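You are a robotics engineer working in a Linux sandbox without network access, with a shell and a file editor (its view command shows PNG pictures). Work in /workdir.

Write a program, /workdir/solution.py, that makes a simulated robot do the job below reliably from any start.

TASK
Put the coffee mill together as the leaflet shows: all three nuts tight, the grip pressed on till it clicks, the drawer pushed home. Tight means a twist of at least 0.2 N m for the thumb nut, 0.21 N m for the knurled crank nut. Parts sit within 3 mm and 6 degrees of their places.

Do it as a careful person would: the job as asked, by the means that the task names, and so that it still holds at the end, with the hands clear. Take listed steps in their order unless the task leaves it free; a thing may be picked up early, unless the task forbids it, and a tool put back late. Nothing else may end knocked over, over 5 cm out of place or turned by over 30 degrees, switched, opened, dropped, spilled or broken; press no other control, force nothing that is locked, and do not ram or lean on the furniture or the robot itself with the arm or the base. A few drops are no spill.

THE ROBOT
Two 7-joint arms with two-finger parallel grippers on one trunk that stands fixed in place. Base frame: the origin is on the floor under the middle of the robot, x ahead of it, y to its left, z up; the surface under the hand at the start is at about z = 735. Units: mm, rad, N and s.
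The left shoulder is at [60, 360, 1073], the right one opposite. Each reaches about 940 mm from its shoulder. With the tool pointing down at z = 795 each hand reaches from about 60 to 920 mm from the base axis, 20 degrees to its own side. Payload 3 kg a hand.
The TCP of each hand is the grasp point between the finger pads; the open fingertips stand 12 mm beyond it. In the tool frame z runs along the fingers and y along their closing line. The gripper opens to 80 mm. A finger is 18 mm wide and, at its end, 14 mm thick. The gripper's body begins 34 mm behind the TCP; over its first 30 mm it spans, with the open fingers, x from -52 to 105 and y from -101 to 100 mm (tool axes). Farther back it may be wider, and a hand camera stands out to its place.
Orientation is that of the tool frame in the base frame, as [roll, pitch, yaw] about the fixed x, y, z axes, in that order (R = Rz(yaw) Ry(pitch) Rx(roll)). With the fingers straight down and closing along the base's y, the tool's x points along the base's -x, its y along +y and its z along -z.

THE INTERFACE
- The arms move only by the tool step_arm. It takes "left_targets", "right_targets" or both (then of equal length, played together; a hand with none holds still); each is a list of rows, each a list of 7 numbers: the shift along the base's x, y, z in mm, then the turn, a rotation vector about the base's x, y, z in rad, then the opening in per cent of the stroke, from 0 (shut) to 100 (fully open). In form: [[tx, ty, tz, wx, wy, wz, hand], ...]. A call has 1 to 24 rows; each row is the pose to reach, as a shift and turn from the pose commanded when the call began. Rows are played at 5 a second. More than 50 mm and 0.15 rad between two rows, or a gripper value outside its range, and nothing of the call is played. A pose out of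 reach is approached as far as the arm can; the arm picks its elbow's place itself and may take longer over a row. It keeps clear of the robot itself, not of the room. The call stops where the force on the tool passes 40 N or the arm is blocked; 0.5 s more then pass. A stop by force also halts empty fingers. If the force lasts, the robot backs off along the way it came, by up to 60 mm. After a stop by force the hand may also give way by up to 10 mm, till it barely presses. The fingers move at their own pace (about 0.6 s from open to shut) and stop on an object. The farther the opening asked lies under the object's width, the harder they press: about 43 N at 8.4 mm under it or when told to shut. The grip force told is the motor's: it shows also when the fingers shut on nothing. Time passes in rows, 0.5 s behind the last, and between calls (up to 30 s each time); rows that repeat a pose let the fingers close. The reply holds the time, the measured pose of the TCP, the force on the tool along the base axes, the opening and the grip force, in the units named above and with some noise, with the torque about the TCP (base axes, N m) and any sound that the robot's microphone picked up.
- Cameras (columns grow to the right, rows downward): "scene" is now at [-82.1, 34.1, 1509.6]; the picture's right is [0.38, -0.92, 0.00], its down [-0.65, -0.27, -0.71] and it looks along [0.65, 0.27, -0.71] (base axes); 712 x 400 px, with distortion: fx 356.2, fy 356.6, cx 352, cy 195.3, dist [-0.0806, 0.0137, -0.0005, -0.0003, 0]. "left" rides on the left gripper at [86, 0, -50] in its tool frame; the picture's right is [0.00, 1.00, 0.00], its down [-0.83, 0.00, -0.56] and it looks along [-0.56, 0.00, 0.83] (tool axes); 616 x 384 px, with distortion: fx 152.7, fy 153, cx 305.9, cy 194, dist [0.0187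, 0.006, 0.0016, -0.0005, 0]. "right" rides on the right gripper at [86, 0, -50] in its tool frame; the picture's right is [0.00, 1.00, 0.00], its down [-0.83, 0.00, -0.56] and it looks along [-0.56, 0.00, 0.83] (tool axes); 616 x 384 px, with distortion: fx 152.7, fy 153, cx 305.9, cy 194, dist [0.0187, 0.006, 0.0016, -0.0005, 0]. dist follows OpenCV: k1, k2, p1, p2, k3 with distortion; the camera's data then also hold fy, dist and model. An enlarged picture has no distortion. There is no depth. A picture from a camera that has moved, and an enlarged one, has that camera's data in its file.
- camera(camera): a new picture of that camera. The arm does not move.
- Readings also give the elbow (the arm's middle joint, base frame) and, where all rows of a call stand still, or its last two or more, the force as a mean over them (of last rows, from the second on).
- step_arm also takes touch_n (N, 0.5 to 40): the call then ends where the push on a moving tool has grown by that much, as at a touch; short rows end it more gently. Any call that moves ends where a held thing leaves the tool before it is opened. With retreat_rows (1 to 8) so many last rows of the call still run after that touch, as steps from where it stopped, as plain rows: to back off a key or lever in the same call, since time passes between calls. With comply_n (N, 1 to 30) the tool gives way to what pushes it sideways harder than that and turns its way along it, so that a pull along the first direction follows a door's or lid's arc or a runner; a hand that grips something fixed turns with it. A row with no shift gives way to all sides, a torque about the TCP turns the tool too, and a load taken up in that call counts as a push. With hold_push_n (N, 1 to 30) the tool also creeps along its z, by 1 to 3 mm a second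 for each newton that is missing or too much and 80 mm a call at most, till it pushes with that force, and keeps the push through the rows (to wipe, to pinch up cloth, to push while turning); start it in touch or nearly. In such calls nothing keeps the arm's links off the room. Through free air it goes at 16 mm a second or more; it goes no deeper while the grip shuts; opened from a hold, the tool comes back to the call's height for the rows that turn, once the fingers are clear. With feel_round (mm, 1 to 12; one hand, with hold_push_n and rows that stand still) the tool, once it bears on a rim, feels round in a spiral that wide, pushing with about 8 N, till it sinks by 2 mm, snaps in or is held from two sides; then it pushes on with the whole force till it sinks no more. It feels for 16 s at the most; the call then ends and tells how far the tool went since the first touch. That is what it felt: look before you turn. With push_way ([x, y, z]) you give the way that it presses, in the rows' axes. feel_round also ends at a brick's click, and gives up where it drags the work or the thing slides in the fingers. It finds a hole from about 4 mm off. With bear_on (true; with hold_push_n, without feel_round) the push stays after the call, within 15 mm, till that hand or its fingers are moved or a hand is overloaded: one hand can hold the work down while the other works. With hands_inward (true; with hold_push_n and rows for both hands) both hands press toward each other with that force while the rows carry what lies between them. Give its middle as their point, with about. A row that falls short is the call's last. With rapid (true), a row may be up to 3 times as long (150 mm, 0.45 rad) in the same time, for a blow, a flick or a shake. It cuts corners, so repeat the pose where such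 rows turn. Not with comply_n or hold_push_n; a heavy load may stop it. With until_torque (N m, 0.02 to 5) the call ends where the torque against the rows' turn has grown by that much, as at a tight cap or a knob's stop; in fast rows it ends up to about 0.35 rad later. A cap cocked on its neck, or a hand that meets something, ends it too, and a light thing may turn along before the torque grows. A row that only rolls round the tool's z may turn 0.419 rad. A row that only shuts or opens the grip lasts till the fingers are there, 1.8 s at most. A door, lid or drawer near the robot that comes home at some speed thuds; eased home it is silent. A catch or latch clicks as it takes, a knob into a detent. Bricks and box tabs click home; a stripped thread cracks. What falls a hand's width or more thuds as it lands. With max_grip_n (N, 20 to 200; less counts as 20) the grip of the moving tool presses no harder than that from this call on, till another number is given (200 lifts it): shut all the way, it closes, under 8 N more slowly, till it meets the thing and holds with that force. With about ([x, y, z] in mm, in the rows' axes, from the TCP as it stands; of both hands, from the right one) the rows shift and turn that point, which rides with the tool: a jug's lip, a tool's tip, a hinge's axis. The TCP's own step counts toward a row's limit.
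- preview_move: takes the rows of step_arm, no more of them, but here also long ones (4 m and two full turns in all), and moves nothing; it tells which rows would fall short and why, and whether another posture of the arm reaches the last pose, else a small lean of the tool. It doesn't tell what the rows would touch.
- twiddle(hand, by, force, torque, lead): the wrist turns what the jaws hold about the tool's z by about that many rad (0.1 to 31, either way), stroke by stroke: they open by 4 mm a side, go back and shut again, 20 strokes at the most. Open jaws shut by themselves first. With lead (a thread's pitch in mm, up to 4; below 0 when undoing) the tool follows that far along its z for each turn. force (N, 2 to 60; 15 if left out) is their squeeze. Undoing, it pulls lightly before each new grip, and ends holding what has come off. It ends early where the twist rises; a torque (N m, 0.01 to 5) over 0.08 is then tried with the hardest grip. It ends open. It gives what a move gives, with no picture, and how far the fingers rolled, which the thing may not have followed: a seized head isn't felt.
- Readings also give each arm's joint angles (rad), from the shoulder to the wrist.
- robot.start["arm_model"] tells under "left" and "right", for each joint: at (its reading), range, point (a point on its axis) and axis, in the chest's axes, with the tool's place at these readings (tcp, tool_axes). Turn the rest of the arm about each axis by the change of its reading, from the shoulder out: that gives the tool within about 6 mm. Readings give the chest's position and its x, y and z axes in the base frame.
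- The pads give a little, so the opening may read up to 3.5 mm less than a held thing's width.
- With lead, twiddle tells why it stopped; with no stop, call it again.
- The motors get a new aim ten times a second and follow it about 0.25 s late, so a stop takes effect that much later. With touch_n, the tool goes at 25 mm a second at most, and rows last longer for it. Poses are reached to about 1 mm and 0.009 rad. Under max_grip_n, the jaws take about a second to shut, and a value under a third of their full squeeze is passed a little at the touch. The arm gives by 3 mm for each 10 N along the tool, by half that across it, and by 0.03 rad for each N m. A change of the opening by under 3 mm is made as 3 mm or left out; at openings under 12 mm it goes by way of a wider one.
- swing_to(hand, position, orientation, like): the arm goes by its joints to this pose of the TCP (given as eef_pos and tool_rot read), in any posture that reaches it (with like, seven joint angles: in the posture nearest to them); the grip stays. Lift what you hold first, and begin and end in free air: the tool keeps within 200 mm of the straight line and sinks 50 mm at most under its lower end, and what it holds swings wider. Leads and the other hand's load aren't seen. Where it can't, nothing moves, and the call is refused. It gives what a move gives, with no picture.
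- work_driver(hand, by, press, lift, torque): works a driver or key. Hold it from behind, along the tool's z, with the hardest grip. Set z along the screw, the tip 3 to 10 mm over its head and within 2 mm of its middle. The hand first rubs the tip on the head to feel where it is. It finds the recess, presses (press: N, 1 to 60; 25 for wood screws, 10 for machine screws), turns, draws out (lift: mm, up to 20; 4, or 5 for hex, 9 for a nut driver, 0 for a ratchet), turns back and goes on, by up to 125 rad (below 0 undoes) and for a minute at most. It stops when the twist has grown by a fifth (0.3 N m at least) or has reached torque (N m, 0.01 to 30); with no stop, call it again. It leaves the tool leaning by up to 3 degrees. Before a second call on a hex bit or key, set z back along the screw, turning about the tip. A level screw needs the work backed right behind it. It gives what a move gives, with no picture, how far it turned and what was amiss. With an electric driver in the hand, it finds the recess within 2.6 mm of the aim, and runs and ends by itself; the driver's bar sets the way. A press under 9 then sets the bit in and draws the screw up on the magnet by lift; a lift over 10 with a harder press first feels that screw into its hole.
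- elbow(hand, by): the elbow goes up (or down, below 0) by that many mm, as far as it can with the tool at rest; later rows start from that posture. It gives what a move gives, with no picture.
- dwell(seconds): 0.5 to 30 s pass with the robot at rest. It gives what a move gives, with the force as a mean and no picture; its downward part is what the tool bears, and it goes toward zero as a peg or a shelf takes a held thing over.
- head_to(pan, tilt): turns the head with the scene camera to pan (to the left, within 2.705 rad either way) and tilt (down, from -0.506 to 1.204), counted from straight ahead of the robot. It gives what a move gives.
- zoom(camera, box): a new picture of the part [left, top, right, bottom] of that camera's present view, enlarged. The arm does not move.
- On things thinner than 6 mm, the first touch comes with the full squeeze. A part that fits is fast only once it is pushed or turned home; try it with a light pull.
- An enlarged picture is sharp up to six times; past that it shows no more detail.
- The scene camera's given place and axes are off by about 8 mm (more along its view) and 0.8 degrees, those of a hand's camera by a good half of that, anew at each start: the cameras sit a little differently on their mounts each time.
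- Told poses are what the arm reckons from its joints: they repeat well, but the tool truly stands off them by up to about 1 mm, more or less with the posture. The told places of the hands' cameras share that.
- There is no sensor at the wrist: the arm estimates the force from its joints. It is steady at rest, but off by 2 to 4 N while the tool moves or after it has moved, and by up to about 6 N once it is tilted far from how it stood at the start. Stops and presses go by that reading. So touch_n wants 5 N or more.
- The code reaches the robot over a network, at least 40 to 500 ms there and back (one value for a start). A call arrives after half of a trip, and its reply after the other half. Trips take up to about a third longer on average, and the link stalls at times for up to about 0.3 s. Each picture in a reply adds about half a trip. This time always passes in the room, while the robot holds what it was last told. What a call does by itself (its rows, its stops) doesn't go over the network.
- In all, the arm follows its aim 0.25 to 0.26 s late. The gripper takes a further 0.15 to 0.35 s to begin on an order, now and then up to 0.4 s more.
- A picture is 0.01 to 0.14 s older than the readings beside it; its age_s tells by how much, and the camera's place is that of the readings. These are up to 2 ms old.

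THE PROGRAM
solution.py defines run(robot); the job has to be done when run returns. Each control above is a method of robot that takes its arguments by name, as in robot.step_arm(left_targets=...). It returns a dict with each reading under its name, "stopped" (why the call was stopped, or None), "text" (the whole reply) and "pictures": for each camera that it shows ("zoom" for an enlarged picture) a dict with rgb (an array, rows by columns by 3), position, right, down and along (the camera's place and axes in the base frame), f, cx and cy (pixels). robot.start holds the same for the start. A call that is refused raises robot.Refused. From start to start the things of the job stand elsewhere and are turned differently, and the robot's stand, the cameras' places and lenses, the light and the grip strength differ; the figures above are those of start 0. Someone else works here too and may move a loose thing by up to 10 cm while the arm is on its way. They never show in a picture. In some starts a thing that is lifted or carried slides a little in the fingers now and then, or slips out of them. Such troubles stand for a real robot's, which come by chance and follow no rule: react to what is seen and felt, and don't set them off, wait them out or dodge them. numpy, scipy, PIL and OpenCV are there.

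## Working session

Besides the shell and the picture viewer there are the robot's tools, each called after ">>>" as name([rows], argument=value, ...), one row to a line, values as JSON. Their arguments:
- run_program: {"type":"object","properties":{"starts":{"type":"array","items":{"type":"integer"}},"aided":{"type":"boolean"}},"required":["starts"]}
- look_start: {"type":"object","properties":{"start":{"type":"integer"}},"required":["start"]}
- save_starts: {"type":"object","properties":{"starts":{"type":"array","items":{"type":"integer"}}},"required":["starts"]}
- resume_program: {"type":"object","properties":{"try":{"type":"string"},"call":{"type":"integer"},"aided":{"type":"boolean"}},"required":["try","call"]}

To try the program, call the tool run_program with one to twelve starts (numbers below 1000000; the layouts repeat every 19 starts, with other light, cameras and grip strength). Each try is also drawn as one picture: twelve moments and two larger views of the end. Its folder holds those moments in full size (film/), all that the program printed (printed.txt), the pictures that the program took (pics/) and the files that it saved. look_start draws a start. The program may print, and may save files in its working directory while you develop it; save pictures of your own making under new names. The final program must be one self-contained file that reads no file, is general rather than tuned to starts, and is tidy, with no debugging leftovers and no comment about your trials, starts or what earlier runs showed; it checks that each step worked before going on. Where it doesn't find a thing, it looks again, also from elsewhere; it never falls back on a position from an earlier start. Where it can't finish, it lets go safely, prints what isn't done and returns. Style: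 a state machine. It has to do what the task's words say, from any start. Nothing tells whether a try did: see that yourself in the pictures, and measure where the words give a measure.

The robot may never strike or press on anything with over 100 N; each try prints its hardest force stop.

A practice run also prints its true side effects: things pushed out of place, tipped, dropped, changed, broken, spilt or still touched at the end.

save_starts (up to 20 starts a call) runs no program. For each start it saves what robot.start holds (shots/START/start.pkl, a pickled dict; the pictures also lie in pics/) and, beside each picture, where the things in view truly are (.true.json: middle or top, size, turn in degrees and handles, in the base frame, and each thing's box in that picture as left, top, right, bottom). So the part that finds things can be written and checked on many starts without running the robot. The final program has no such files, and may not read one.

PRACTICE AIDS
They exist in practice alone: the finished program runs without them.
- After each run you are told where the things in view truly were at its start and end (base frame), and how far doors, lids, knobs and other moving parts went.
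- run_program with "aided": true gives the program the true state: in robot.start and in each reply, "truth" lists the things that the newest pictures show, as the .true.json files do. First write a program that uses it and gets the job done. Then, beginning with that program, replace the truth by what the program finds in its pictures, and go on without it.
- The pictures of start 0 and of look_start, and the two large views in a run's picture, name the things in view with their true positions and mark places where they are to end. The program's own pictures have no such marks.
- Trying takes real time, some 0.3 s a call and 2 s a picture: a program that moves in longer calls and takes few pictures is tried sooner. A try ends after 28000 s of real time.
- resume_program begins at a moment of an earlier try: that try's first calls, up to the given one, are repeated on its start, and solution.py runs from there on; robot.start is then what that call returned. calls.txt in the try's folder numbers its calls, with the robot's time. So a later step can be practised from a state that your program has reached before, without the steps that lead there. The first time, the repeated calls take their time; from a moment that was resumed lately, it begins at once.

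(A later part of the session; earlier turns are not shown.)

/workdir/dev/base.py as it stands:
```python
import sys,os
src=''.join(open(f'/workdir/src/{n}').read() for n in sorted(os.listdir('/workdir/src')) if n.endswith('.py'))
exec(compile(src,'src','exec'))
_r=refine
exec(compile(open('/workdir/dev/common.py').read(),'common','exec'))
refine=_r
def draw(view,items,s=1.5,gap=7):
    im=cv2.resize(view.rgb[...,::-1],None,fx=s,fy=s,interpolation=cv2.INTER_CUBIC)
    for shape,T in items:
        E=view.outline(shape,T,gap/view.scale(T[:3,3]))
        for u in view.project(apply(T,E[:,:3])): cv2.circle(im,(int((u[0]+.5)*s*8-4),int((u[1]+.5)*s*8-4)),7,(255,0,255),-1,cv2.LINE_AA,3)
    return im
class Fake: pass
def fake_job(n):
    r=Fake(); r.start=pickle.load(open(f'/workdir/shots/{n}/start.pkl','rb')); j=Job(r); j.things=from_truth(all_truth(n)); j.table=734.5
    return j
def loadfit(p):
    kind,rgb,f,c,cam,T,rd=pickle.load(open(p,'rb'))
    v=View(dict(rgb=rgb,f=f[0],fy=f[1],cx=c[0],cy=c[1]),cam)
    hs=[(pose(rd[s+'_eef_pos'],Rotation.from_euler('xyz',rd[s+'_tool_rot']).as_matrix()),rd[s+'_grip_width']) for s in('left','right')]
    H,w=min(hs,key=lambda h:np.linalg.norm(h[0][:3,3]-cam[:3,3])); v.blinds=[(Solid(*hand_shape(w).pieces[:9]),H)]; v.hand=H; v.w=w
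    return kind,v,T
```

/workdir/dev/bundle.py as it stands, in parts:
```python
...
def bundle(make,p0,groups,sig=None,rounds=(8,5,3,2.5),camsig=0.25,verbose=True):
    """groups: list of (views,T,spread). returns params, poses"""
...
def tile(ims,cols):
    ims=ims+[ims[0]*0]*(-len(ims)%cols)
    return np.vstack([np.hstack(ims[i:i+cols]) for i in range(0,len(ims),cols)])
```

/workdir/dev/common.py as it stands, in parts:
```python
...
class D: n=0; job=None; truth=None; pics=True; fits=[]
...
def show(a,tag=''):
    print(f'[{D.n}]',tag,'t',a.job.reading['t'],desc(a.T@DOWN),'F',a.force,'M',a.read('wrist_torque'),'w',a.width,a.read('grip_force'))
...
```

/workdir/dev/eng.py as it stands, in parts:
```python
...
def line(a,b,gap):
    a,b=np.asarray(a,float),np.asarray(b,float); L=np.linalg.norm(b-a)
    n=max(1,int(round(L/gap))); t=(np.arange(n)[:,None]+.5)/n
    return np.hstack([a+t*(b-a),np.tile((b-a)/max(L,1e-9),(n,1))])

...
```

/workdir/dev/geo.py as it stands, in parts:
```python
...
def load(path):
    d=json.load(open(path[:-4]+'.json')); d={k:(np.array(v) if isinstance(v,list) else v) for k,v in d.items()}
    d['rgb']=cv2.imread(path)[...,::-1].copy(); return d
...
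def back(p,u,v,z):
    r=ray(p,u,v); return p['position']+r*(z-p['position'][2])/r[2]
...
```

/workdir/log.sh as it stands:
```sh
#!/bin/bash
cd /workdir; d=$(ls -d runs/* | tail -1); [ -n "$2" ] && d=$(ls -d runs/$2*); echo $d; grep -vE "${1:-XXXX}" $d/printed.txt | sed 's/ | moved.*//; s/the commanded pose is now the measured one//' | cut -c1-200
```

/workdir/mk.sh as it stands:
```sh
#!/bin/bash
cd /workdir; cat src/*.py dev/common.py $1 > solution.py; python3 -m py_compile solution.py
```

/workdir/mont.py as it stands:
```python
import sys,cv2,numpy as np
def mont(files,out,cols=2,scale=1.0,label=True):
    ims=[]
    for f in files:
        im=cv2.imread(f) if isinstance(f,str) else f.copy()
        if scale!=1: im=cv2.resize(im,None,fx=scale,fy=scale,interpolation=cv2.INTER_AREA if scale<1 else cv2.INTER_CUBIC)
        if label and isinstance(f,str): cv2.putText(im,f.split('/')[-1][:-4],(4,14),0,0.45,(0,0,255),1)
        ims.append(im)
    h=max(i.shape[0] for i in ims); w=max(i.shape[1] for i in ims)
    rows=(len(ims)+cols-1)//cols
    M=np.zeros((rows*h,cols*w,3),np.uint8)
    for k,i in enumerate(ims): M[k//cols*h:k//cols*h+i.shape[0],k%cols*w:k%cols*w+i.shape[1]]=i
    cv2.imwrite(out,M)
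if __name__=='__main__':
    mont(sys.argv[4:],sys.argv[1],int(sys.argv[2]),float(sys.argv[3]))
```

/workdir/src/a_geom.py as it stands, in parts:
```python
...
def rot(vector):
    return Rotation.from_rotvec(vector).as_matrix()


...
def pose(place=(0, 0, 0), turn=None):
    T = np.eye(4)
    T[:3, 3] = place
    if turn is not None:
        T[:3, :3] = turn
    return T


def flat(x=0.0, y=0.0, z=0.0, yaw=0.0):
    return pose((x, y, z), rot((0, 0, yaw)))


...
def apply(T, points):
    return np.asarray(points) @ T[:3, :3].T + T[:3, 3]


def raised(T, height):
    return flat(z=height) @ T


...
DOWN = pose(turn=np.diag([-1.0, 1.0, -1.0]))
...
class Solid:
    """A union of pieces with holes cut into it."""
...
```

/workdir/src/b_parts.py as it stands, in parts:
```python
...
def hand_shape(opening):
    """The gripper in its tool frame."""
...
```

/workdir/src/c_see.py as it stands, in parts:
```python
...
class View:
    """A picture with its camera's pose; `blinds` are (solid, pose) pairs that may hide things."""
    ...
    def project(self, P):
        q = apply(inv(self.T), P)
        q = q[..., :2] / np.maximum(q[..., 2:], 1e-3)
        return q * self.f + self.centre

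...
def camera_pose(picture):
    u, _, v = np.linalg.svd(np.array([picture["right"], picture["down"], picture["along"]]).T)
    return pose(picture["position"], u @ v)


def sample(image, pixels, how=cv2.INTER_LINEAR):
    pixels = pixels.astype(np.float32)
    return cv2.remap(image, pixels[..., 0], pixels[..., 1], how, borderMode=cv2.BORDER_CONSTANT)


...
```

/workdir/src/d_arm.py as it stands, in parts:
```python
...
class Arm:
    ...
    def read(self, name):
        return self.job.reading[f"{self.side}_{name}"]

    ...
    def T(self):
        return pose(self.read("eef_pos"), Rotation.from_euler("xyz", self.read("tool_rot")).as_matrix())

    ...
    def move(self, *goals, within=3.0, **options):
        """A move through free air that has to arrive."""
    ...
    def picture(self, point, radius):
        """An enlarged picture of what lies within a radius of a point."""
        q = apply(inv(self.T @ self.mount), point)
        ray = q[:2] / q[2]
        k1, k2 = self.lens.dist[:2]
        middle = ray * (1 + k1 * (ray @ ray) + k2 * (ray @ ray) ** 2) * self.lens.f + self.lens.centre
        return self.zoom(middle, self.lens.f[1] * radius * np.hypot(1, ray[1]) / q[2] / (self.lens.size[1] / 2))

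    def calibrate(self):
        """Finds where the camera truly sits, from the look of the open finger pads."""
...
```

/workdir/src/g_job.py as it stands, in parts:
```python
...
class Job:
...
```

```bash
cd /workdir && ./log.sh | cut -c1-190 | head -70; ls runs | tail -3
```

```text
runs/017_start2
   [104] fit bridge [621.23 311.63 921.32] yaw -164.25 tilt [ 0.12 -2.2 ] share 0.14
   [104] fit bridge [621.1  311.61 921.22] yaw -164.29 tilt [ 0.2  -2.07] share 0.15
   [104] fit bridge [628.49 313.94 932.68] yaw -164.52 tilt [  0.46 -14.17] share 0.26
   [104] fit bridge [629.47 314.21 934.84] yaw -164.41 tilt [ 0.25 -9.25] share 0.20
   [104] fit bridge [628.2  313.73 934.55] yaw -164.08 tilt [ 0.5  -7.59] share 0.21
   [105] fit case [621.73 311.99 734.3 ] yaw -163.73 tilt [-0.03 -0.18] share 1.00
   down [-0.85  0.35 -0.12] yaw 0.11 tilt [ 0.03 -0.29]
   [109] fit bridge [623.09 312.08 861.84] yaw -163.83 tilt [-0.16  1.59] share 0.23
   [109] fit bridge [623.01 312.04 862.39] yaw -163.79 tilt [-0.05  2.33] share 0.22
   [109] fit bridge [627.   313.33 861.83] yaw -163.85 tilt [-0.28 13.77] share 0.23
   [109] fit bridge [629.24 314.07 860.04] yaw -163.75 tilt [-0.02 10.67] share 0.23
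   [109] fit bridge [623.99 312.32 862.82] yaw -163.69 tilt [-0.04  6.43] share 0.27
   seen [-1.28  0.28  1.52] yaw 0.04 tilt [0.05 6.51]
   [111] fit bridge [623.47 312.33 870.11] yaw -163.43 tilt [0.14 9.35] share 0.29
   [111] fit bridge [623.52 312.32 870.06] yaw -163.29 tilt [0.35 9.45] share 0.31
   [111] fit bridge [631.67 315.06 868.15] yaw -164.02 tilt [-0.28 17.62] share 0.24
   [111] fit bridge [626.88 313.39 869.74] yaw -163.56 tilt [-0.15 22.49] share 0.24
   [111] fit bridge [626.59 313.36 868.7 ] yaw -163.65 tilt [0.05 6.71] share 0.17
   [112] fit case [621.79 311.71 734.21] yaw -164.05 tilt [-0.03 -0.17] share 0.90
   down [ 0.13  0.37 -0.34] yaw 0.04 tilt [0.07 0.07]
   [115] fit bridge [622.72 311.53 860.26] yaw -163.85 tilt [0.14 0.08] share 0.28
   [115] fit bridge [622.65 311.5  860.26] yaw -163.81 tilt [0.25 0.1 ] share 0.27
   [115] fit bridge [624.17 311.96 859.67] yaw -163.94 tilt [-0.16 -1.05] share 0.24
   [115] fit bridge [628.01 312.79 860.69] yaw -163.98 tilt [-1.   15.03] share 0.28
   [115] fit bridge [628.71 313.58 857.99] yaw -164.08 tilt [0.36 2.99] share 0.26
   seen [-5.25  0.65 -0.6 ] yaw 0.07 tilt [-0.91 15.11]
   [117] fit bridge [626.45 312.73 869.43] yaw -164.28 tilt [-0.71 16.58] share 0.27
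   [117] fit bridge [626.16 312.63 869.01] yaw -164.02 tilt [-0.29 18.05] share 0.29
   [117] fit bridge [629.12 313.21 870.52] yaw -163.61 tilt [-0.73 26.7 ] share 0.24
   [117] fit bridge [629.39 313.4  869.93] yaw -163.93 tilt [-0.88 29.74] share 0.23
   [117] fit bridge [627.67 313.03 870.78] yaw -164.16 tilt [-0.72 25.12] share 0.29
   [118] fit case [621.75 311.92 734.29] yaw -163.85 tilt [-0.03 -0.18] share 0.84
   down [0.12 0.01 0.19] yaw -0.02 tilt [ 0.09 -0.  ]
   [121] fit bridge [622.59 312.06 859.89] yaw -163.65 tilt [0.04 2.19] share 0.29
   [121] fit bridge [622.63 312.07 859.89] yaw -163.47 tilt [0.19 2.97] share 0.34
   [121] fit bridge [607.1  307.96 860.68] yaw -164.51 tilt [0.21 6.59] share 0.44
   [121] fit bridge [606.57 307.83 861.13] yaw -164.60 tilt [0.19 4.44] share 0.45
   [121] fit bridge [622.3  311.64 859.87] yaw -163.18 tilt [-0.3  -8.16] share 0.31
   seen [16.69 -0.32 -0.2 ] yaw -0.74 tilt [0.28 4.52]
[123] clear t 180.0 [644.5 319.  939.1] yaw 16.78 tilt [ 0.2  20.23] F [-0.1  2.  -1.1] M [-0.15, 0.23, -0.1] w 10.1 0.1
   [124] fit case [622.23 312.   734.29] yaw -163.92 tilt [-0.03 -0.18] share 1.00
   [125] fit bridge [610.28 303.69 861.71] yaw -164.83 tilt [0.27 4.41] share 0.27
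in case [ 14.19   4.61 127.37] yaw -0.90 tilt [0.3 4.6] [([479.0, 548.0, 740.0], 78.0, 0)] [([623.0, 312.0, 808.0], -164.0, 0)]
=== checkpoint 125 bridge done
thumb2 2.83784956515517 [ 0.  0. 16.] yaw 90.00 tilt [0. 0.] [565.02 295.43 871.98] yaw -73.92 tilt [-0.18  0.03]
   [127] fit thumb [717.77 156.06 734.75] yaw -121.00 tilt [ 0.01 -0.01] share 0.76
   [129] fit thumb [717.66 155.64 735.02] yaw -121.01 tilt [0.01 0.02] share 0.63
   [129] fit thumb [717.42 155.83 735.23] yaw -121.00 tilt [-0.08  0.04] share 0.54
   [132] fit thumb [716.93 155.64 735.23] yaw -121.01 tilt [-0.23  0.35] share 0.65
   [132] fit thumb [717.15 155.52 735.08] yaw -121.01 tilt [-0.11  0.41] share 0.65
   [134] fit thumb [717.08 155.22 765.96] yaw -121.01 tilt [-0.09  0.43] share 0.65
   [134] fit thumb [717.09 155.22 765.96] yaw -121.01 tilt [-0.08  0.43] share 0.65
   [134] fit thumb [723.22 151.65 762.24] yaw -121.10 tilt [-0.79  1.05] share 0.40
   [134] fit thumb [723.33 151.61 762.17] yaw -121.08 tilt [-0.77  1.09] share 0.40
   [134] fit thumb [723.21 151.82 762.16] yaw -120.94 tilt [3.09 1.23] share 0.41
[134] picked t 190.6 [717.1 155.1 782.1] yaw -31.03 tilt [0.09 0.29] F [-0.1 -0.3 -1.2] M [0.34, -0.08, -0.13] w 26.2 41.2
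held [-0.03  0.3  15.98] yaw 89.98 tilt [-0.26  0.06]
   [136] fit thumb [564.6  295.82 893.21] yaw -74.07 tilt [ 0.01 -0.09] share 0.68
   [136] fit thumb [564.59 295.82 893.21] yaw -74.07 tilt [ 0.01 -0.09] share 0.68
   [136] fit thumb [570.77 297.45 889.92] yaw -74.27 tilt [-1.02  0.05] share 0.41
   [136] fit thumb [570.76 297.45 889.92] yaw -74.28 tilt [-1.03  0.05] share 0.41
   [136] fit thumb [573.96 298.25 888.55] yaw -74.10 tilt [ 5.93 -0.68] share 0.36
   [137] fit case [622.4  312.69 734.32] yaw -163.91 tilt [-0.03 -0.18] share 0.95
   [139] fit thumb [565.98 295.64 884.87] yaw -74.07 tilt [ 0.12 -0.09] share 0.69
   [139] fit thumb [566.01 295.65 884.86] yaw -74.07 tilt [ 0.13 -0.1 ] share 0.68
   [139] fit thumb [572.34 297.43 881.45] yaw -74.23 tilt [-0.85  0.29] share 0.42
   [139] fit thumb [572.14 297.34 881.57] yaw -74.25 tilt [-0.95  0.22] share 0.45
   [139] fit thumb [574.85 298.02 880.42] yaw -74.11 tilt [ 5.66 -0.32] share 0.35
=== checkpoint 139 over post
015_start2
016_start2
017_start2
```

View /workdir/runs/017_start2/film.png

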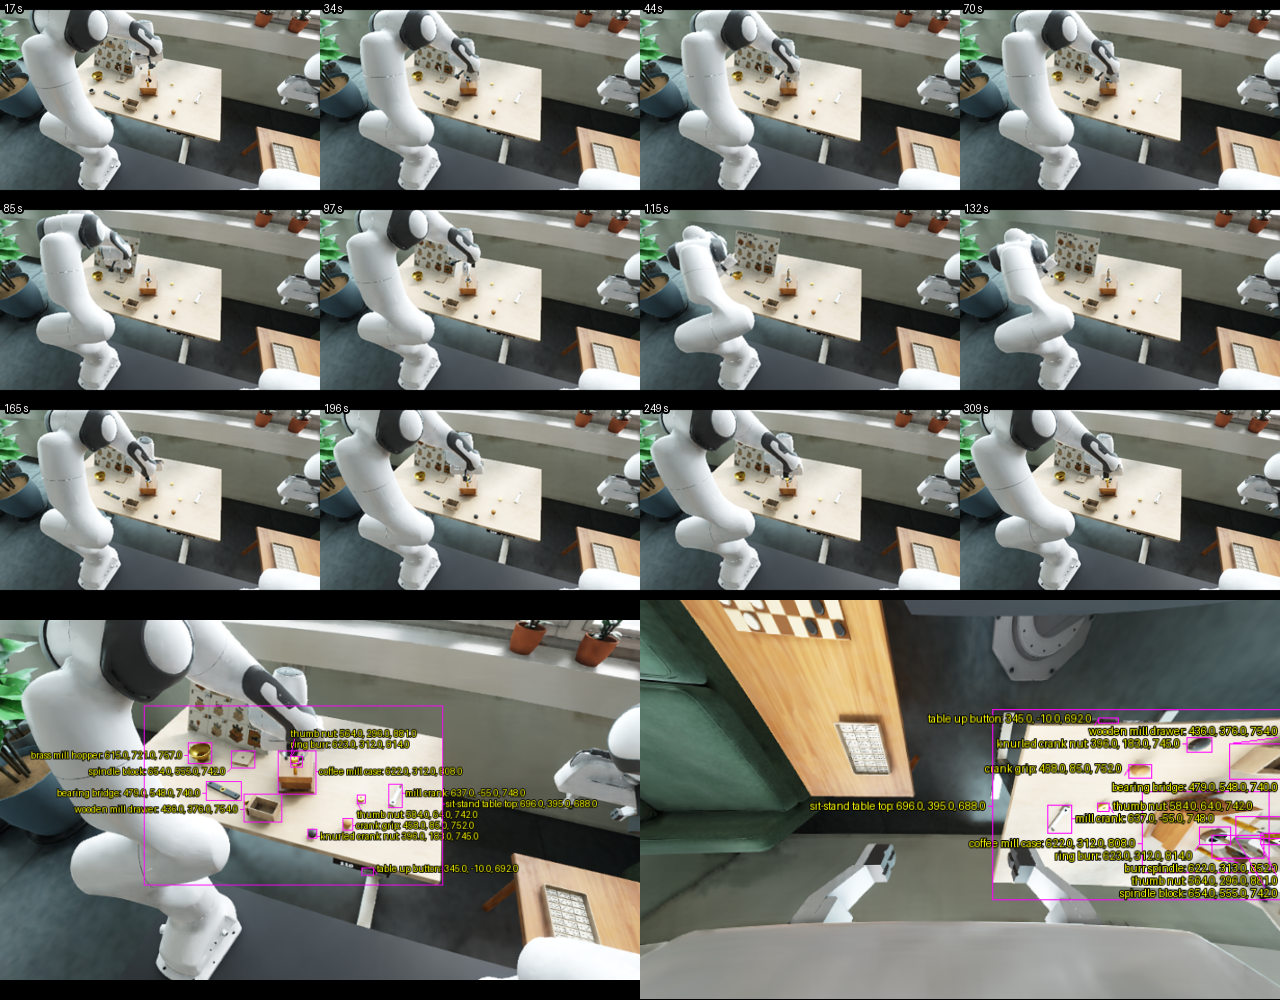

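```bash
cd /workdir && ./log.sh | cut -c1-190 | sed -n '70,82p'; paste <(cut -c1-30 runs/016*/calls.txt) <(cut -c1-30 runs/017*/calls.txt) | sed -n '8,104p' | awk 'NR%3==0'; ls -la --time-style=full-iso runs/017*/ | awk '{print $7,$9}' | sort | sed -n '1,8p;$p'; ls -la --time-style=full-iso solution.py; python3 mont.py /tmp/m.png 3 0.6 runs/017*/o129_thumb.jpg runs/017*/o132_thumb.jpg runs/017*/o137_case.jpg runs/017*/o139_thumb.jpg runs/017*/o141_thumb.jpg runs/017*/o149_thumb.jpg
```

```text
=== checkpoint 139 over post
   ! 140 step_arm ["stopped in row 7 (left hand): TOUCH"]
[140] down t 198.3 [566.1 296.1 897.9] yaw 15.91 tilt [-0.38  0.17] F [-1.  -0.7 -1.7] M [0.2, 0.01, -0.03] w 26.2 40.9
[0.32 0.51 9.92] yaw -0.16 tilt [ 0.07 -0.15]
   [141] fit thumb [566.02 296.03 881.79] yaw -74.07 tilt [-0.1  -0.08] share 0.68
   [141] fit thumb [566.03 296.03 881.78] yaw -74.07 tilt [-0.09 -0.09] share 0.68
   [141] fit thumb [575.54 298.39 876.4 ] yaw -74.23 tilt [ 3.94 -0.77] share 0.41
   [141] fit thumb [572.   297.58 878.61] yaw -74.28 tilt [-1.27 -0.01] share 0.45
   [141] fit thumb [574.31 298.29 877.57] yaw -74.08 tilt [ 4.93 -0.21] share 0.39
   ! 142 twiddle ['fingers rolled: 6.283', 'strokes: 3']
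   TEXT ['fingers rolled: 6.283', 'strokes: 3'] {'stopped': None, 't': 219.0, 'stops so far': '6, the hardest at 60 N', 'fingers rolled': 6.283, 'strokes': 3}
[142] twiddled t 219.0 [565.2 295.9 896.4] yaw -164.01 tilt [-0.09  0.23] F [-0.2 -0.6 -0.5] M [0.27, -0.02, -0.08] w 41.3 0.1
[0.22 0.27 8.42] yaw 179.92 tilt [-0.35  0.2 ]
10 16.7 s zoom	10 16.7 s zoom
13 22.6 s step_arm	13 22.6 s step_arm
16 26.2 s step_arm	16 26.2 s step_arm
19 27.7 s zoom	19 27.7 s zoom
22 32.3 s zoom	22 32.3 s zoom
25 39.1 s step_arm	25 39.1 s step_arm
28 43.0 s zoom	28 43.0 s zoom
31 44.4 s zoom	31 44.4 s zoom
34 50.9 s step_arm	34 50.9 s step_arm
37 60.8 s zoom	37 60.8 s zoom
40 62.1 s zoom	40 62.1 s zoom
43 69.7 s step_arm	43 69.7 s step_arm
46 73.0 s zoom	46 73.0 s zoom
49 76.9 s zoom	49 76.9 s zoom
52 80.2 s zoom	52 80.2 s zoom
55 84.1 s step_arm	55 84.1 s step_arm
58 86.7 s step_arm	58 86.7 s step_arm
61 90.9 s zoom	61 90.9 s zoom
64 96.7 s step_arm	64 96.7 s step_arm
67 101.1 s step_arm	67 101.1 s step_arm
70 102.9 s zoom	70 102.9 s zoom
73 109.7 s zoom	73 109.7 s zoom
76 112.5 s step_arm	76 112.5 s step_arm
79 115.1 s zoom	79 115.1 s zoom
82 120.3 s zoom	82 117.7 s zoom
85 130.5 s step_arm	85 127.9 s step_arm
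88 136.7 s zoom	88 133.4 s zoom
91 140.4 s zoom	91 136.6 s zoom
94 147.5 s step_arm	94 144.1 s step_arm
97 148.8 s zoom	97 145.4 s zoom
100 151.4 s zoom	100 148.1 s zoom
103 157.8 s step_arm	103 154.5 s step_arm
 
00:00:00.000000000 calls.txt
00:00:00.000000000 film.png
04:10:56.883954347 ..
04:10:56.891311730 solution.py
04:14:31.955473146 o104_bridge.jpg
04:14:31.956397076 f104_bridge.pkl
04:14:33.015906294 o105_case.jpg
04:19:36.011976242 .
-rw-r--r-- 1 agent agent 42568 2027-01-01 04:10:46.696879718 +0000 solution.py
```

View /tmp/m.png

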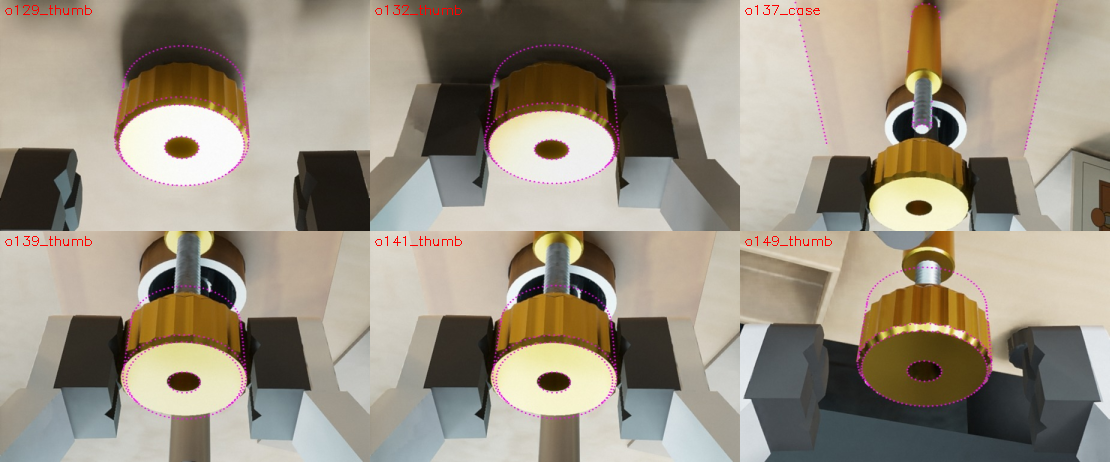

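```bash
cd /workdir
cat > dev/s1.py <<'E'
def run(robot):
    t0=time.time(); print('wall',t0)
    j=Job(robot); D.job=j; j.table=735
    cam=camera_pose(robot.start['pictures']['scene'])
    mid=cam[:3,3]+cam[:3,2]*(j.table-cam[2,3])/cam[2,2]; print('mid',mid)
    for a in j.arms: show(a); print('cal',a.calibrate())
    main,other=j.arms if mid[1]>0 else j.arms[::-1]
    views=[];back=[];truth={}
    def shoot(a,y):
        a.move(raised(a.T,max(0,1085-a.T[2,3])),flat(mid[0]-110,y,1085)@DOWN,rest=1); show(a)
        for x,r in((mid[0]-150,165),(mid[0]+130,135)):
            for dy in(-150,150):
                v=a.picture(np.array([x,y+dy,j.table]),r); views.append((v.rgb,v.f,v.centre,v.T,a.T,a.width))
                for t in D.truth or []: truth[t['name'],tuple(t['centre'])]=t
        v=a.picture(np.array([mid[0]+250,y,j.table+140]),250); back.append((v.rgb,v.f,v.centre,v.T,a.T,a.width))
        for t in D.truth or []: truth[t['name'],tuple(t['centre'])]=t
    shoot(other,mid[1]-main.sign*330)
    other.move(flat(400,other.sign*400,1100)@DOWN)
    shoot(main,mid[1]+main.sign*330); shoot(main,mid[1])
    pickle.dump((mid,views,back,list(truth.values())),open('survey.pkl','wb'))
    print('wall',time.time(),time.time()-t0)
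E
./mk.sh dev/s1.py
```

```text
(no output)
```

>>> run_program(starts=[0,1,2,3,17], aided=true)

```text
start 0: the program ran to its end; ended at 12 s after 23 calls; force stops 0; side effects: none; picture: runs/018_start0/film.png
truly, at the start (base frame, mm): coffee mill case middle [547.0, 468.0, 808.0], turned 179.0 degrees; ring burr middle [541.0, 595.0, 748.0], turned 174.0 degrees; burr spindle middle [636.0, 631.0, 804.0], turned -102.0 degrees; brass mill hopper middle [619.0, 771.0, 757.0], turned 122.0 degrees; bearing bridge middle [416.0, 692.0, 740.0], turned -78.0 degrees; mill crank middle [684.0, 20.0, 748.0], turned -81.0 degrees; wooden mill drawer middle [700.0, 383.0, 754.0], turned -179.0 degrees; thumb nut middle [536.0, 314.0, 742.0], turned 99.0 degrees; thumb nut middle [506.0, 114.0, 742.0], turned -45.0 degrees; knurled crank nut middle [610.0, 280.0, 745.0], turned -130.0 degrees; crank grip middle [571.0, 121.0, 752.0], turned 9.0 degrees; spindle block middle [636.0, 631.0, 742.0], turned -102.0 degrees; table up button middle [345.0, 40.0, 692.0], slid to -0.0 (shut 0.0, open 2.0); table down button middle [345.0, -3.0, 692.0], slid to -0.0 (shut 0.0, open 2.0); sit-stand table top middle [696.0, 445.0, 688.0], slid to -0.0 (shut 0.0, open 400.0)
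truly, at the end (base frame, mm): coffee mill case middle [547.0, 468.0, 808.0], turned 179.0 degrees; ring burr middle [541.0, 595.0, 748.0], turned 174.0 degrees; burr spindle middle [636.0, 631.0, 804.0], turned -102.0 degrees; brass mill hopper middle [619.0, 771.0, 757.0], turned 122.0 degrees; bearing bridge middle [416.0, 692.0, 740.0], turned -78.0 degrees; mill crank middle [684.0, 20.0, 748.0], turned -81.0 degrees; wooden mill drawer middle [700.0, 383.0, 754.0], turned -179.0 degrees; thumb nut middle [536.0, 314.0, 742.0], turned 99.0 degrees; thumb nut middle [506.0, 114.0, 742.0], turned -45.0 degrees; knurled crank nut middle [610.0, 280.0, 745.0], turned -130.0 degrees; crank grip middle [571.0, 121.0, 752.0], turned 9.0 degrees; sit-stand table top middle [696.0, 445.0, 688.0], slid to -0.0 (shut 0.0, open 400.0)
truly, parts that move: table up button slides from 0 (shut) to 2 (open) mm: -0 at the start, -0 to -0 on the way, -0 at the end; table down button slides from 0 (shut) to 2 (open) mm: -0 at the start, -0 to -0 on the way, -0 at the end; sit-stand table top slides from 0 (shut) to 400 (open) mm: -0 at the start, -0 to -0 on the way, -0 at the end
wall 1798777409.8915951
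mid [633.3  332.26 735.  ]
[0]  t 0.0 [ 440.6  515.9 1026.1] yaw -0.02 tilt [-0.02 -0.  ] F [0. 0. 0.] M [0.0, 0.0, 0.0] w 80.0 0.1
cal 0.9826388888888888
[2]  t 0.0 [ 408.7   36.4 1059.8] yaw -0.09 tilt [ 0.03 -0.  ] F [0. 0. 0.] M [0.0, 0.0, 0.0] w 80.0 0.1
cal 0.9444444444444444
[5]  t 2.4 [ 523.1    1.7 1085.1] yaw -0.09 tilt [ 0.03 -0.  ] F [-0.5  0.9  0.8] M [-0.05, 0.09, 0.09] w 80.0 0.1
[12]  t 8.3 [ 523.3  662.6 1084.4] yaw -0.02 tilt [-0.09  0.06] F [ 0.1 -0.1  0.1] M [0.0, 0.18, 0.05] w 80.0 0.1
[18]  t 11.5 [ 523.1  331.6 1085.6] yaw -0.02 tilt [ 0.09 -0.  ] F [-0.6  0.3 -0.6] M [0.07, -0.07, -0.03] w 80.0 0.1
wall 1798777423.1443157 13.252721071243286

start 1: the program ran to its end; ended at 14 s after 23 calls; force stops 0; side effects: none; picture: runs/018_start1/film.png
truly, at the start (base frame, mm): coffee mill case middle [788.0, 288.0, 808.0], turned -103.0 degrees; ring burr middle [669.0, 590.0, 748.0], turned -47.0 degrees; burr spindle middle [551.0, 479.0, 804.0], turned -87.0 degrees; brass mill hopper middle [588.0, 759.0, 757.0], turned -167.0 degrees; bearing bridge middle [473.0, 698.0, 740.0], turned 64.0 degrees; mill crank middle [544.0, 190.0, 748.0], turned 0.0 degrees; wooden mill drawer middle [561.0, 332.0, 754.0], turned -71.0 degrees; thumb nut middle [460.0, 69.0, 742.0], turned -16.0 degrees; thumb nut middle [469.0, -88.0, 742.0], turned 136.0 degrees; knurled crank nut middle [652.0, 36.0, 745.0], turned 165.0 degrees; crank grip middle [594.0, -65.0, 752.0], turned -109.0 degrees; table up button middle [395.0, -60.0, 692.0], slid to -0.0 (shut 0.0, open 2.0); table down button middle [395.0, -103.0, 692.0], slid to -0.0 (shut 0.0, open 2.0)
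truly, at the end (base frame, mm): coffee mill case middle [788.0, 288.0, 808.0], turned -103.0 degrees; ring burr middle [669.0, 590.0, 748.0], turned -47.0 degrees; burr spindle middle [551.0, 479.0, 804.0], turned -87.0 degrees; brass mill hopper middle [588.0, 759.0, 757.0], turned -167.0 degrees; bearing bridge middle [473.0, 698.0, 740.0], turned 64.0 degrees; mill crank middle [544.0, 190.0, 748.0], turned 0.0 degrees; wooden mill drawer middle [561.0, 332.0, 754.0], turned -71.0 degrees; thumb nut middle [460.0, 69.0, 742.0], turned -16.0 degrees; thumb nut middle [469.0, -88.0, 742.0], turned 136.0 degrees; knurled crank nut middle [652.0, 36.0, 745.0], turned 165.0 degrees; crank grip middle [594.0, -65.0, 752.0], turned -109.0 degrees; spindle block middle [551.0, 479.0, 742.0], turned -87.0 degrees
truly, parts that move: table up button slides from 0 (shut) to 2 (open) mm: -0 at the start, -0 to -0 on the way, -0 at the end; table down button slides from 0 (shut) to 2 (open) mm: -0 at the start, -0 to -0 on the way, -0 at the end
wall 1798777401.8303695
mid [507.08 316.63 735.  ]
[0]  t 0.0 [ 220.7  748.3 1010.6] yaw -0.09 tilt [ 0.09 -0.  ] F [0. 0. 0.] M [0.0, 0.0, 0.0] w 80.1 0.0
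cal 0.9097222222222222
[2]  t 0.0 [ 484.9   10.8 1105.3] yaw 0.03 tilt [0.03 0.  ] F [0. 0. 0.] M [0.0, 0.0, 0.0] w 80.1 0.1
cal 0.90625
[5]  t 2.8 [ 397.2  -14.2 1085.2] yaw 0.03 tilt [ 0.03 -0.11] F [0.8 0.4 1.6] M [-0.1, 0.17, 0.05] w 80.1 0.1
[12]  t 8.8 [ 396.7  646.4 1084.7] yaw -0.09 tilt [ 0.09 -0.  ] F [-2.1 -1.5  1.6] M [0.13, -0.21, 0.07] w 80.1 0.0
[18]  t 12.6 [ 396.9  316.5 1085.5] yaw -0.09 tilt [ 0.09 -0.  ] F [-2.6 -0.9 -0.3] M [0.06, -0.34, 0.02] w 80.1 0.0
wall 1798777416.511048 14.680679321289062

start 2: the program ran to its end; ended at 11 s after 23 calls; force stops 0; side effects: none; picture: runs/018_start2/film.png
truly, at the start (base frame, mm): coffee mill case middle [626.0, 311.0, 808.0], turned -163.0 degrees; ring burr middle [459.0, 700.0, 748.0], turned 71.0 degrees; burr spindle middle [654.0, 555.0, 804.0], turned -89.0 degrees; brass mill hopper middle [611.0, 743.0, 757.0], turned 163.0 degrees; bearing bridge middle [479.0, 548.0, 740.0], turned 78.0 degrees; mill crank middle [637.0, -55.0, 748.0], turned -12.0 degrees; wooden mill drawer middle [436.0, 376.0, 754.0], turned 177.0 degrees; thumb nut middle [584.0, 64.0, 742.0], turned 51.0 degrees; thumb nut middle [718.0, 156.0, 742.0], turned -121.0 degrees; knurled crank nut middle [396.0, 183.0, 745.0], turned 21.0 degrees; crank grip middle [458.0, 85.0, 752.0], turned -107.0 degrees; table up button middle [345.0, -10.0, 692.0], slid to -0.0 (shut 0.0, open 2.0); table down button middle [345.0, -53.0, 692.0], slid to -0.0 (shut 0.0, open 2.0); spindle block middle [654.0, 555.0, 742.0], turned -89.0 degrees
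truly, at the end (base frame, mm): coffee mill case middle [626.0, 311.0, 808.0], turned -163.0 degrees; ring burr middle [459.0, 700.0, 748.0], turned 71.0 degrees; burr spindle middle [654.0, 555.0, 804.0], turned -89.0 degrees; brass mill hopper middle [611.0, 743.0, 757.0], turned 163.0 degrees; bearing bridge middle [479.0, 548.0, 740.0], turned 78.0 degrees; mill crank middle [637.0, -55.0, 748.0], turned -12.0 degrees; wooden mill drawer middle [436.0, 376.0, 754.0], turned 177.0 degrees; thumb nut middle [584.0, 64.0, 742.0], turned 51.0 degrees; thumb nut middle [718.0, 156.0, 742.0], turned -121.0 degrees; knurled crank nut middle [396.0, 183.0, 745.0], turned 21.0 degrees; crank grip middle [458.0, 85.0, 752.0], turned -107.0 degrees
truly, parts that move: table up button slides from 0 (shut) to 2 (open) mm: -0 at the start, -0 to -0 on the way, -0 at the end; table down button slides from 0 (shut) to 2 (open) mm: -0 at the start, -0 to -0 on the way, -0 at the end
wall 1798777399.5524828
mid [575.71 225.37 735.  ]
[0]  t 0.0 [ 399.3  572.8 1081.9] yaw 0.03 tilt [0.03 0.  ] F [0. 0. 0.] M [0.0, 0.0, 0.0] w 80.1 0.1
cal 0.9791666666666666
[2]  t 0.0 [ 408.7   38.1 1083.1] yaw -0.21 tilt [-0.09  0.11] F [0. 0. 0.] M [0.0, 0.0, 0.0] w 80.1 0.1
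cal 0.3993055555555556
[5]  t 2.6 [ 465.8 -105.1 1085.2] yaw -0.21 tilt [-0.02  0.17] F [ 0.5 -1.  -1. ] M [0.2, 0.08, -0.03] w 80.1 0.1
[12]  t 7.4 [ 465.8  555.2 1084.8] yaw 0.03 tilt [0.03 0.11] F [ 0.9 -1.5 -1.1] M [0.23, 0.03, -0.02] w 80.1 0.0
[18]  t 10.6 [ 465.6  225.2 1085.3] yaw 0.03 tilt [0.03 0.  ] F [-0.3  0.6  0.2] M [-0.12, -0.06, -0.2] w 80.1 0.1
wall 1798777413.582138 14.029655456542969

start 3: the program ran to its end; ended at 11 s after 23 calls; force stops 0; side effects: none; picture: runs/018_start3/film.png
truly, at the start (base frame, mm): coffee mill case middle [768.0, 334.0, 808.0], turned -124.0 degrees; ring burr middle [488.0, 385.0, 748.0], turned -129.0 degrees; burr spindle middle [577.0, 527.0, 804.0], turned -79.0 degrees; brass mill hopper middle [558.0, 753.0, 757.0], turned -146.0 degrees; bearing bridge middle [690.0, 681.0, 740.0], turned -56.0 degrees; mill crank middle [580.0, 101.0, 748.0], turned -61.0 degrees; wooden mill drawer middle [720.0, 148.0, 754.0], turned 125.0 degrees; thumb nut middle [546.0, 261.0, 742.0], turned 162.0 degrees; thumb nut middle [751.0, -8.0, 742.0], turned -94.0 degrees; knurled crank nut middle [493.0, 245.0, 745.0], turned 175.0 degrees; crank grip middle [463.0, 44.0, 752.0], turned -156.0 degrees; spindle block middle [577.0, 527.0, 742.0], turned -79.0 degrees; table up button middle [345.0, -10.0, 692.0], slid to -0.0 (shut 0.0, open 2.0); table down button middle [345.0, -53.0, 692.0], slid to -0.0 (shut 0.0, open 2.0)
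truly, at the end (base frame, mm): coffee mill case middle [768.0, 334.0, 808.0], turned -124.0 degrees; ring burr middle [488.0, 385.0, 748.0], turned -129.0 degrees; burr spindle middle [577.0, 527.0, 804.0], turned -79.0 degrees; brass mill hopper middle [558.0, 753.0, 757.0], turned -146.0 degrees; bearing bridge middle [690.0, 681.0, 740.0], turned -56.0 degrees; mill crank middle [580.0, 101.0, 748.0], turned -61.0 degrees; wooden mill drawer middle [720.0, 148.0, 754.0], turned 125.0 degrees; thumb nut middle [546.0, 261.0, 742.0], turned 162.0 degrees; thumb nut middle [751.0, -8.0, 742.0], turned -94.0 degrees; knurled crank nut middle [493.0, 245.0, 745.0], turned 175.0 degrees; crank grip middle [463.0, 44.0, 752.0], turned -156.0 degrees
truly, parts that move: table up button slides from 0 (shut) to 2 (open) mm: -0 at the start, -0 to -0 on the way, -0 at the end; table down button slides from 0 (shut) to 2 (open) mm: -0 at the start, -0 to -0 on the way, -0 at the end
wall 1798777401.3476694
mid [638.68 219.19 735.  ]
[0]  t 0.0 [ 395.4  411.8 1047.9] yaw 0.09 tilt [ 0.03 -0.11] F [0. 0. 0.] M [0.0, 0.0, 0.0] w 79.9 0.1
cal 0.9826388888888888
[2]  t 0.0 [ 548.8   19.9 1076.8] yaw 0.02 tilt [-0.02  0.  ] F [0. 0. 0.] M [0.0, 0.0, 0.0] w 79.9 0.0
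cal 0.9756944444444444
[5]  t 2.2 [ 528.4 -111.  1085.2] yaw 0.02 tilt [0.09 0.  ] F [ 0.3 -0.5  0.1] M [0.06, 0.02, 0.0] w 79.9 0.0
[12]  t 6.8 [ 528.   549.4 1084.5] yaw 0.09 tilt [0.03 0.  ] F [0.  0.9 0.4] M [-0.41, -0.25, 0.15] w 79.9 0.1
[18]  t 10.2 [ 529.1  218.7 1085.9] yaw 0.03 tilt [ 0.03 -0.11] F [-0.3  0.8  0.3] M [-0.24, -0.18, 0.16] w 79.9 0.0
wall 1798777414.7387266 13.39105749130249

start 17: the program ran to its end; ended at 11 s after 23 calls; force stops 0; side effects: none; picture: runs/018_start17/film.png
truly, at the start (base frame, mm): coffee mill case middle [666.0, -118.0, 808.0], turned -16.0 degrees; ring burr middle [514.0, -172.0, 748.0], turned -110.0 degrees; burr spindle middle [715.0, -340.0, 804.0], turned -55.0 degrees; brass mill hopper middle [570.0, -474.0, 757.0], turned -72.0 degrees; bearing bridge middle [538.0, 18.0, 740.0], turned -179.0 degrees; mill crank middle [742.0, -488.0, 748.0], turned -94.0 degrees; wooden mill drawer middle [820.0, -593.0, 754.0], turned 174.0 degrees; thumb nut middle [611.0, -782.0, 742.0], turned -98.0 degrees; thumb nut middle [613.0, -385.0, 742.0], turned -44.0 degrees; knurled crank nut middle [491.0, -612.0, 745.0], turned 81.0 degrees; crank grip middle [565.0, -648.0, 752.0], turned -158.0 degrees
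truly, at the end (base frame, mm): coffee mill case middle [666.0, -118.0, 808.0], turned -16.0 degrees; ring burr middle [514.0, -172.0, 748.0], turned -110.0 degrees; burr spindle middle [715.0, -340.0, 804.0], turned -55.0 degrees; brass mill hopper middle [570.0, -474.0, 757.0], turned -72.0 degrees; bearing bridge middle [538.0, 18.0, 740.0], turned -179.0 degrees; mill crank middle [742.0, -488.0, 748.0], turned -94.0 degrees; wooden mill drawer middle [820.0, -593.0, 754.0], turned 174.0 degrees; thumb nut middle [611.0, -782.0, 742.0], turned -98.0 degrees; thumb nut middle [613.0, -385.0, 742.0], turned -44.0 degrees; knurled crank nut middle [491.0, -612.0, 745.0], turned 81.0 degrees; crank grip middle [565.0, -648.0, 752.0], turned -158.0 degrees; spindle block middle [715.0, -340.0, 742.0], turned -55.0 degrees
wall 1798777400.4803097
mid [ 621.46 -315.57  735.  ]
[0]  t 0.0 [ 408.4  -41.3 1059.6] yaw 0.21 tilt [ 0.09 -0.11] F [0. 0. 0.] M [0.0, 0.0, 0.0] w 80.1 0.1
cal 0.9895833333333334
[2]  t 0.0 [ 362.9 -426.3 1070.1] yaw -0.15 tilt [ 0.03 -0.  ] F [0. 0. 0.] M [0.0, 0.0, 0.0] w 80.1 0.0
cal 0.9583333333333334
[5]  t 2.3 [ 511.4   14.8 1084.6] yaw 0.09 tilt [0.09 0.  ] F [-1.8 -1.5 -0.4] M [0.25, -0.12, -0.05] w 80.1 0.0
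[12]  t 7.2 [ 511.2 -646.6 1084.3] yaw -0.15 tilt [0.09 0.11] F [ 0.9 -1.9  1.4] M [0.19, 0.28, 0.01] w 80.1 0.0
[18]  t 10.3 [ 510.9 -314.8 1086. ] yaw 0.21 tilt [-0.21  0.  ] F [-0.6 -1.6  1.8] M [0.12, -0.05, 0.11] w 80.1 0.0
wall 1798777414.7850444 14.30473518371582
```

```bash
cd /workdir; grep -h wall runs/01[89]*/printed.txt runs/02*/printed.txt
```

```text
wall 1798777409.8915951
wall 1798777423.1443157 13.252721071243286
wall 1798777401.8303695
wall 1798777416.511048 14.680679321289062
wall 1798777400.4803097
wall 1798777414.7850444 14.30473518371582
wall 1798777399.5524828
wall 1798777413.582138 14.029655456542969
wall 1798777401.3476694
wall 1798777414.7387266 13.39105749130249grep: runs/02*/printed.txt: No such file or directory
```

```bash
cd /workdir && cat > /tmp/t.py <<'E'
exec(open('/workdir/dev/bundle.py').read())
mid,views,back,truth=pickle.load(open('runs/018_start0/survey.pkl','rb'))
ims=[cv2.resize(v[0][...,::-1],None,fx=.6,fy=.6,interpolation=cv2.INTER_AREA) for k in range(3) for v in [*views[4*k:4*k+4]]]
ims+=[cv2.resize(v[0][...,::-1],None,fx=.6,fy=.6,interpolation=cv2.INTER_AREA) for v in back]
cv2.imwrite('/tmp/m.png',tile(ims,4))
for s in(0,1,2,3,17):
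    print([t for t in pickle.load(open(f'runs/018_start{s}/survey.pkl','rb'))[3] if 'leaf' in t['name'] or 'top' in t['name']])
E
python3 /tmp/t.py
```

```text
[{'name': 'sit-stand table top', 'centre': [696.0, 445.0, 688.0], 'moves': 'slides', 'axis': [0.0, 0.0, 1.0], 'now': -0.0, 'shut_open': [0.0, 400.0]}, {'name': 'coffee mill leaflet', 'centre': [825.0, 742.0, 868.0], 'size': [420.0, 193.0, 265.0], 'yaw': -81.0, 'tilt': 0, 'foot_top_z': [735.0, 1000.0]}]
[]
[]
[]
[]
```

View /tmp/m.png

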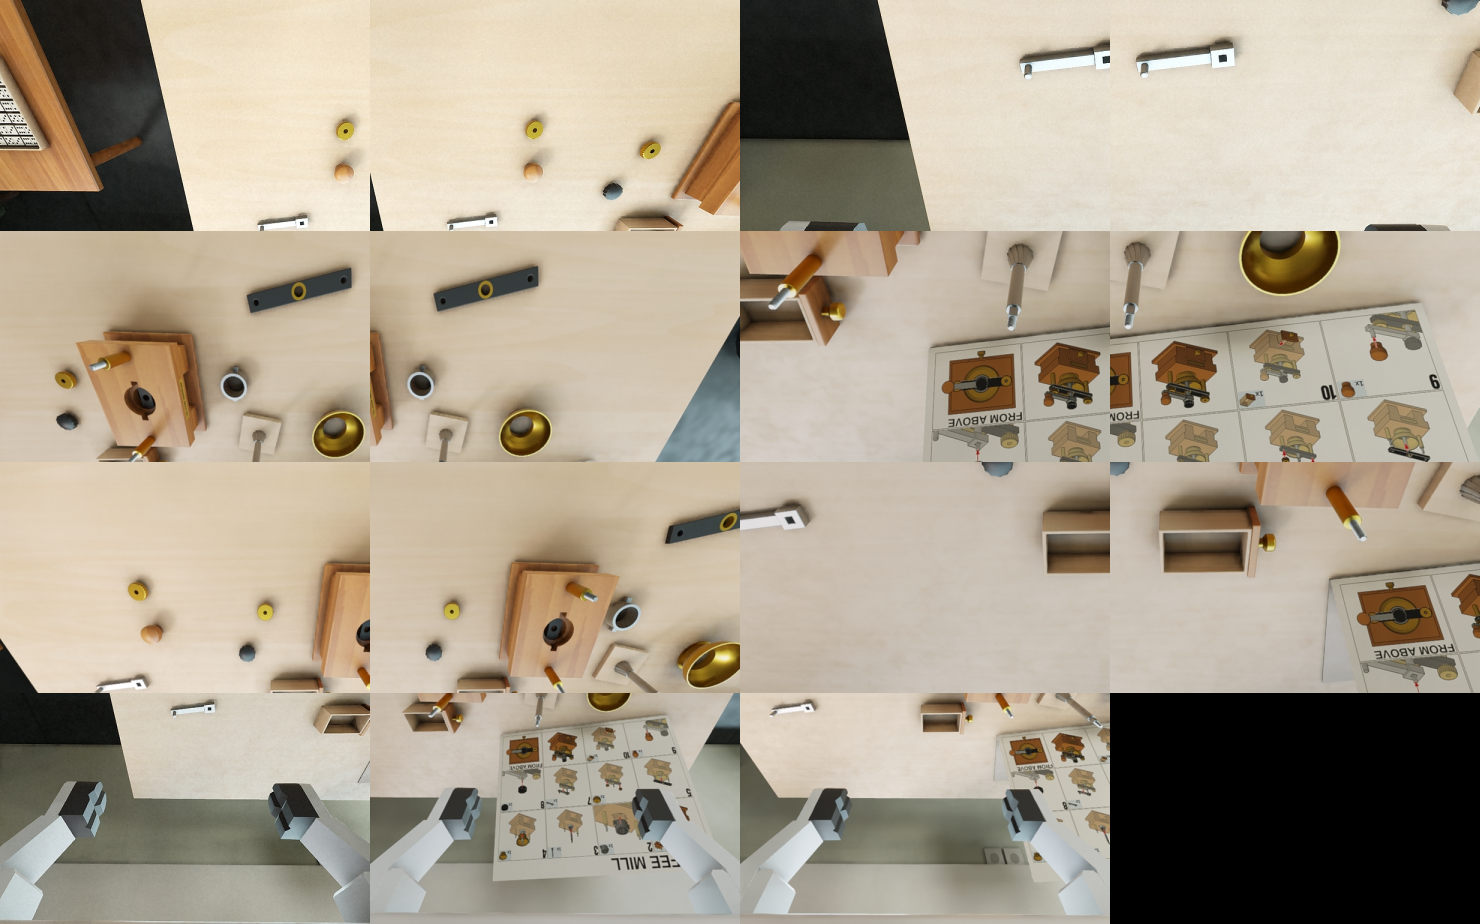

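```bash
cd /workdir && cat >> dev/base.py <<'E'
def mkview(v):
    w=View(dict(rgb=v[0],f=v[1][0],fy=v[1][1],cx=v[2][0],cy=v[2][1]),v[3]); w.blinds=[(Solid(*hand_shape(v[5]).pieces[:9]),v[4])]; return w
E
cat > /tmp/t.py <<'E'
exec(open('/workdir/dev/bundle.py').read())
mid,views,back,truth=pickle.load(open('runs/018_start0/survey.pkl','rb'))
L=flat(825,742,734.5,np.radians(-81))
F=L@pose((0,-96.5,0),rot((np.radians(70),0,0)))
u,v=np.meshgrid(np.arange(-230,230,.7),np.arange(300,-20,-.7))
P=apply(F,np.dstack([u,v,0*u]))
ims=[sample(w.rgb,w.project(P))[...,::-1].copy() for w in map(mkview,[back[1],views[7]])]
for im in ims:
    for x in range(-200,201,50): cv2.putText(im,str(x),(int((x+230)/.7)-10,12),0,.35,(0,0,255)); cv2.line(im,(int((x+230)/.7),14),(int((x+230)/.7),22),(0,0,255))
    for y in range(0,300,50): cv2.putText(im,str(y),(0,int((300-y)/.7)),0,.35,(0,0,255)); cv2.line(im,(0,int((300-y)/.7)),(25,int((300-y)/.7)),(0,0,255))
cv2.imwrite('/tmp/m.png',tile(ims,2))
E
python3 /tmp/t.py
```

```text
(no output)
```

View /tmp/m.png

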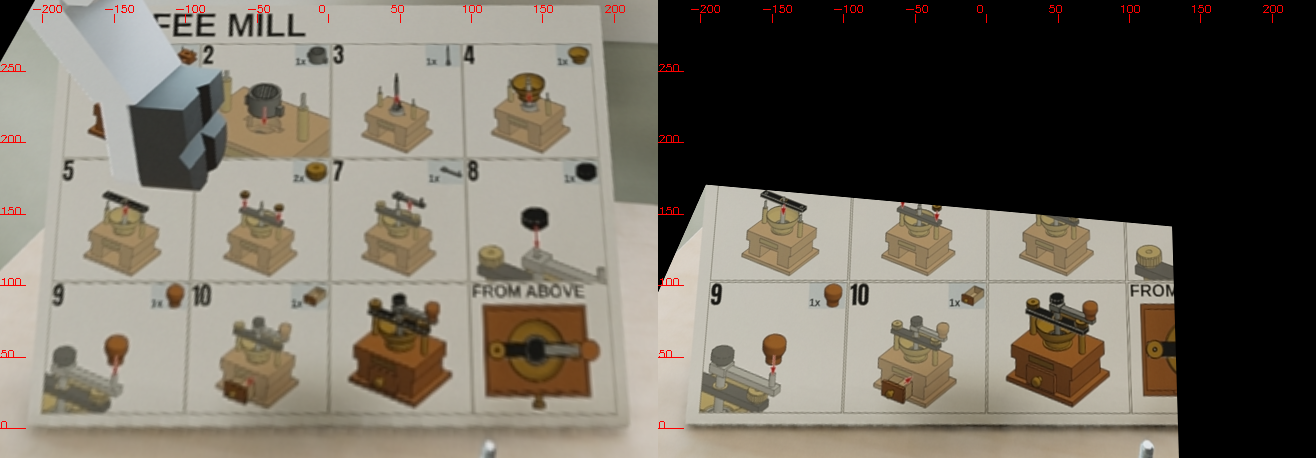

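```bash
cd /workdir && sed -i 's/np.radians(70)/np.radians(63)/' /tmp/t.py && python3 /tmp/t.py
```

```text
(no output)
```

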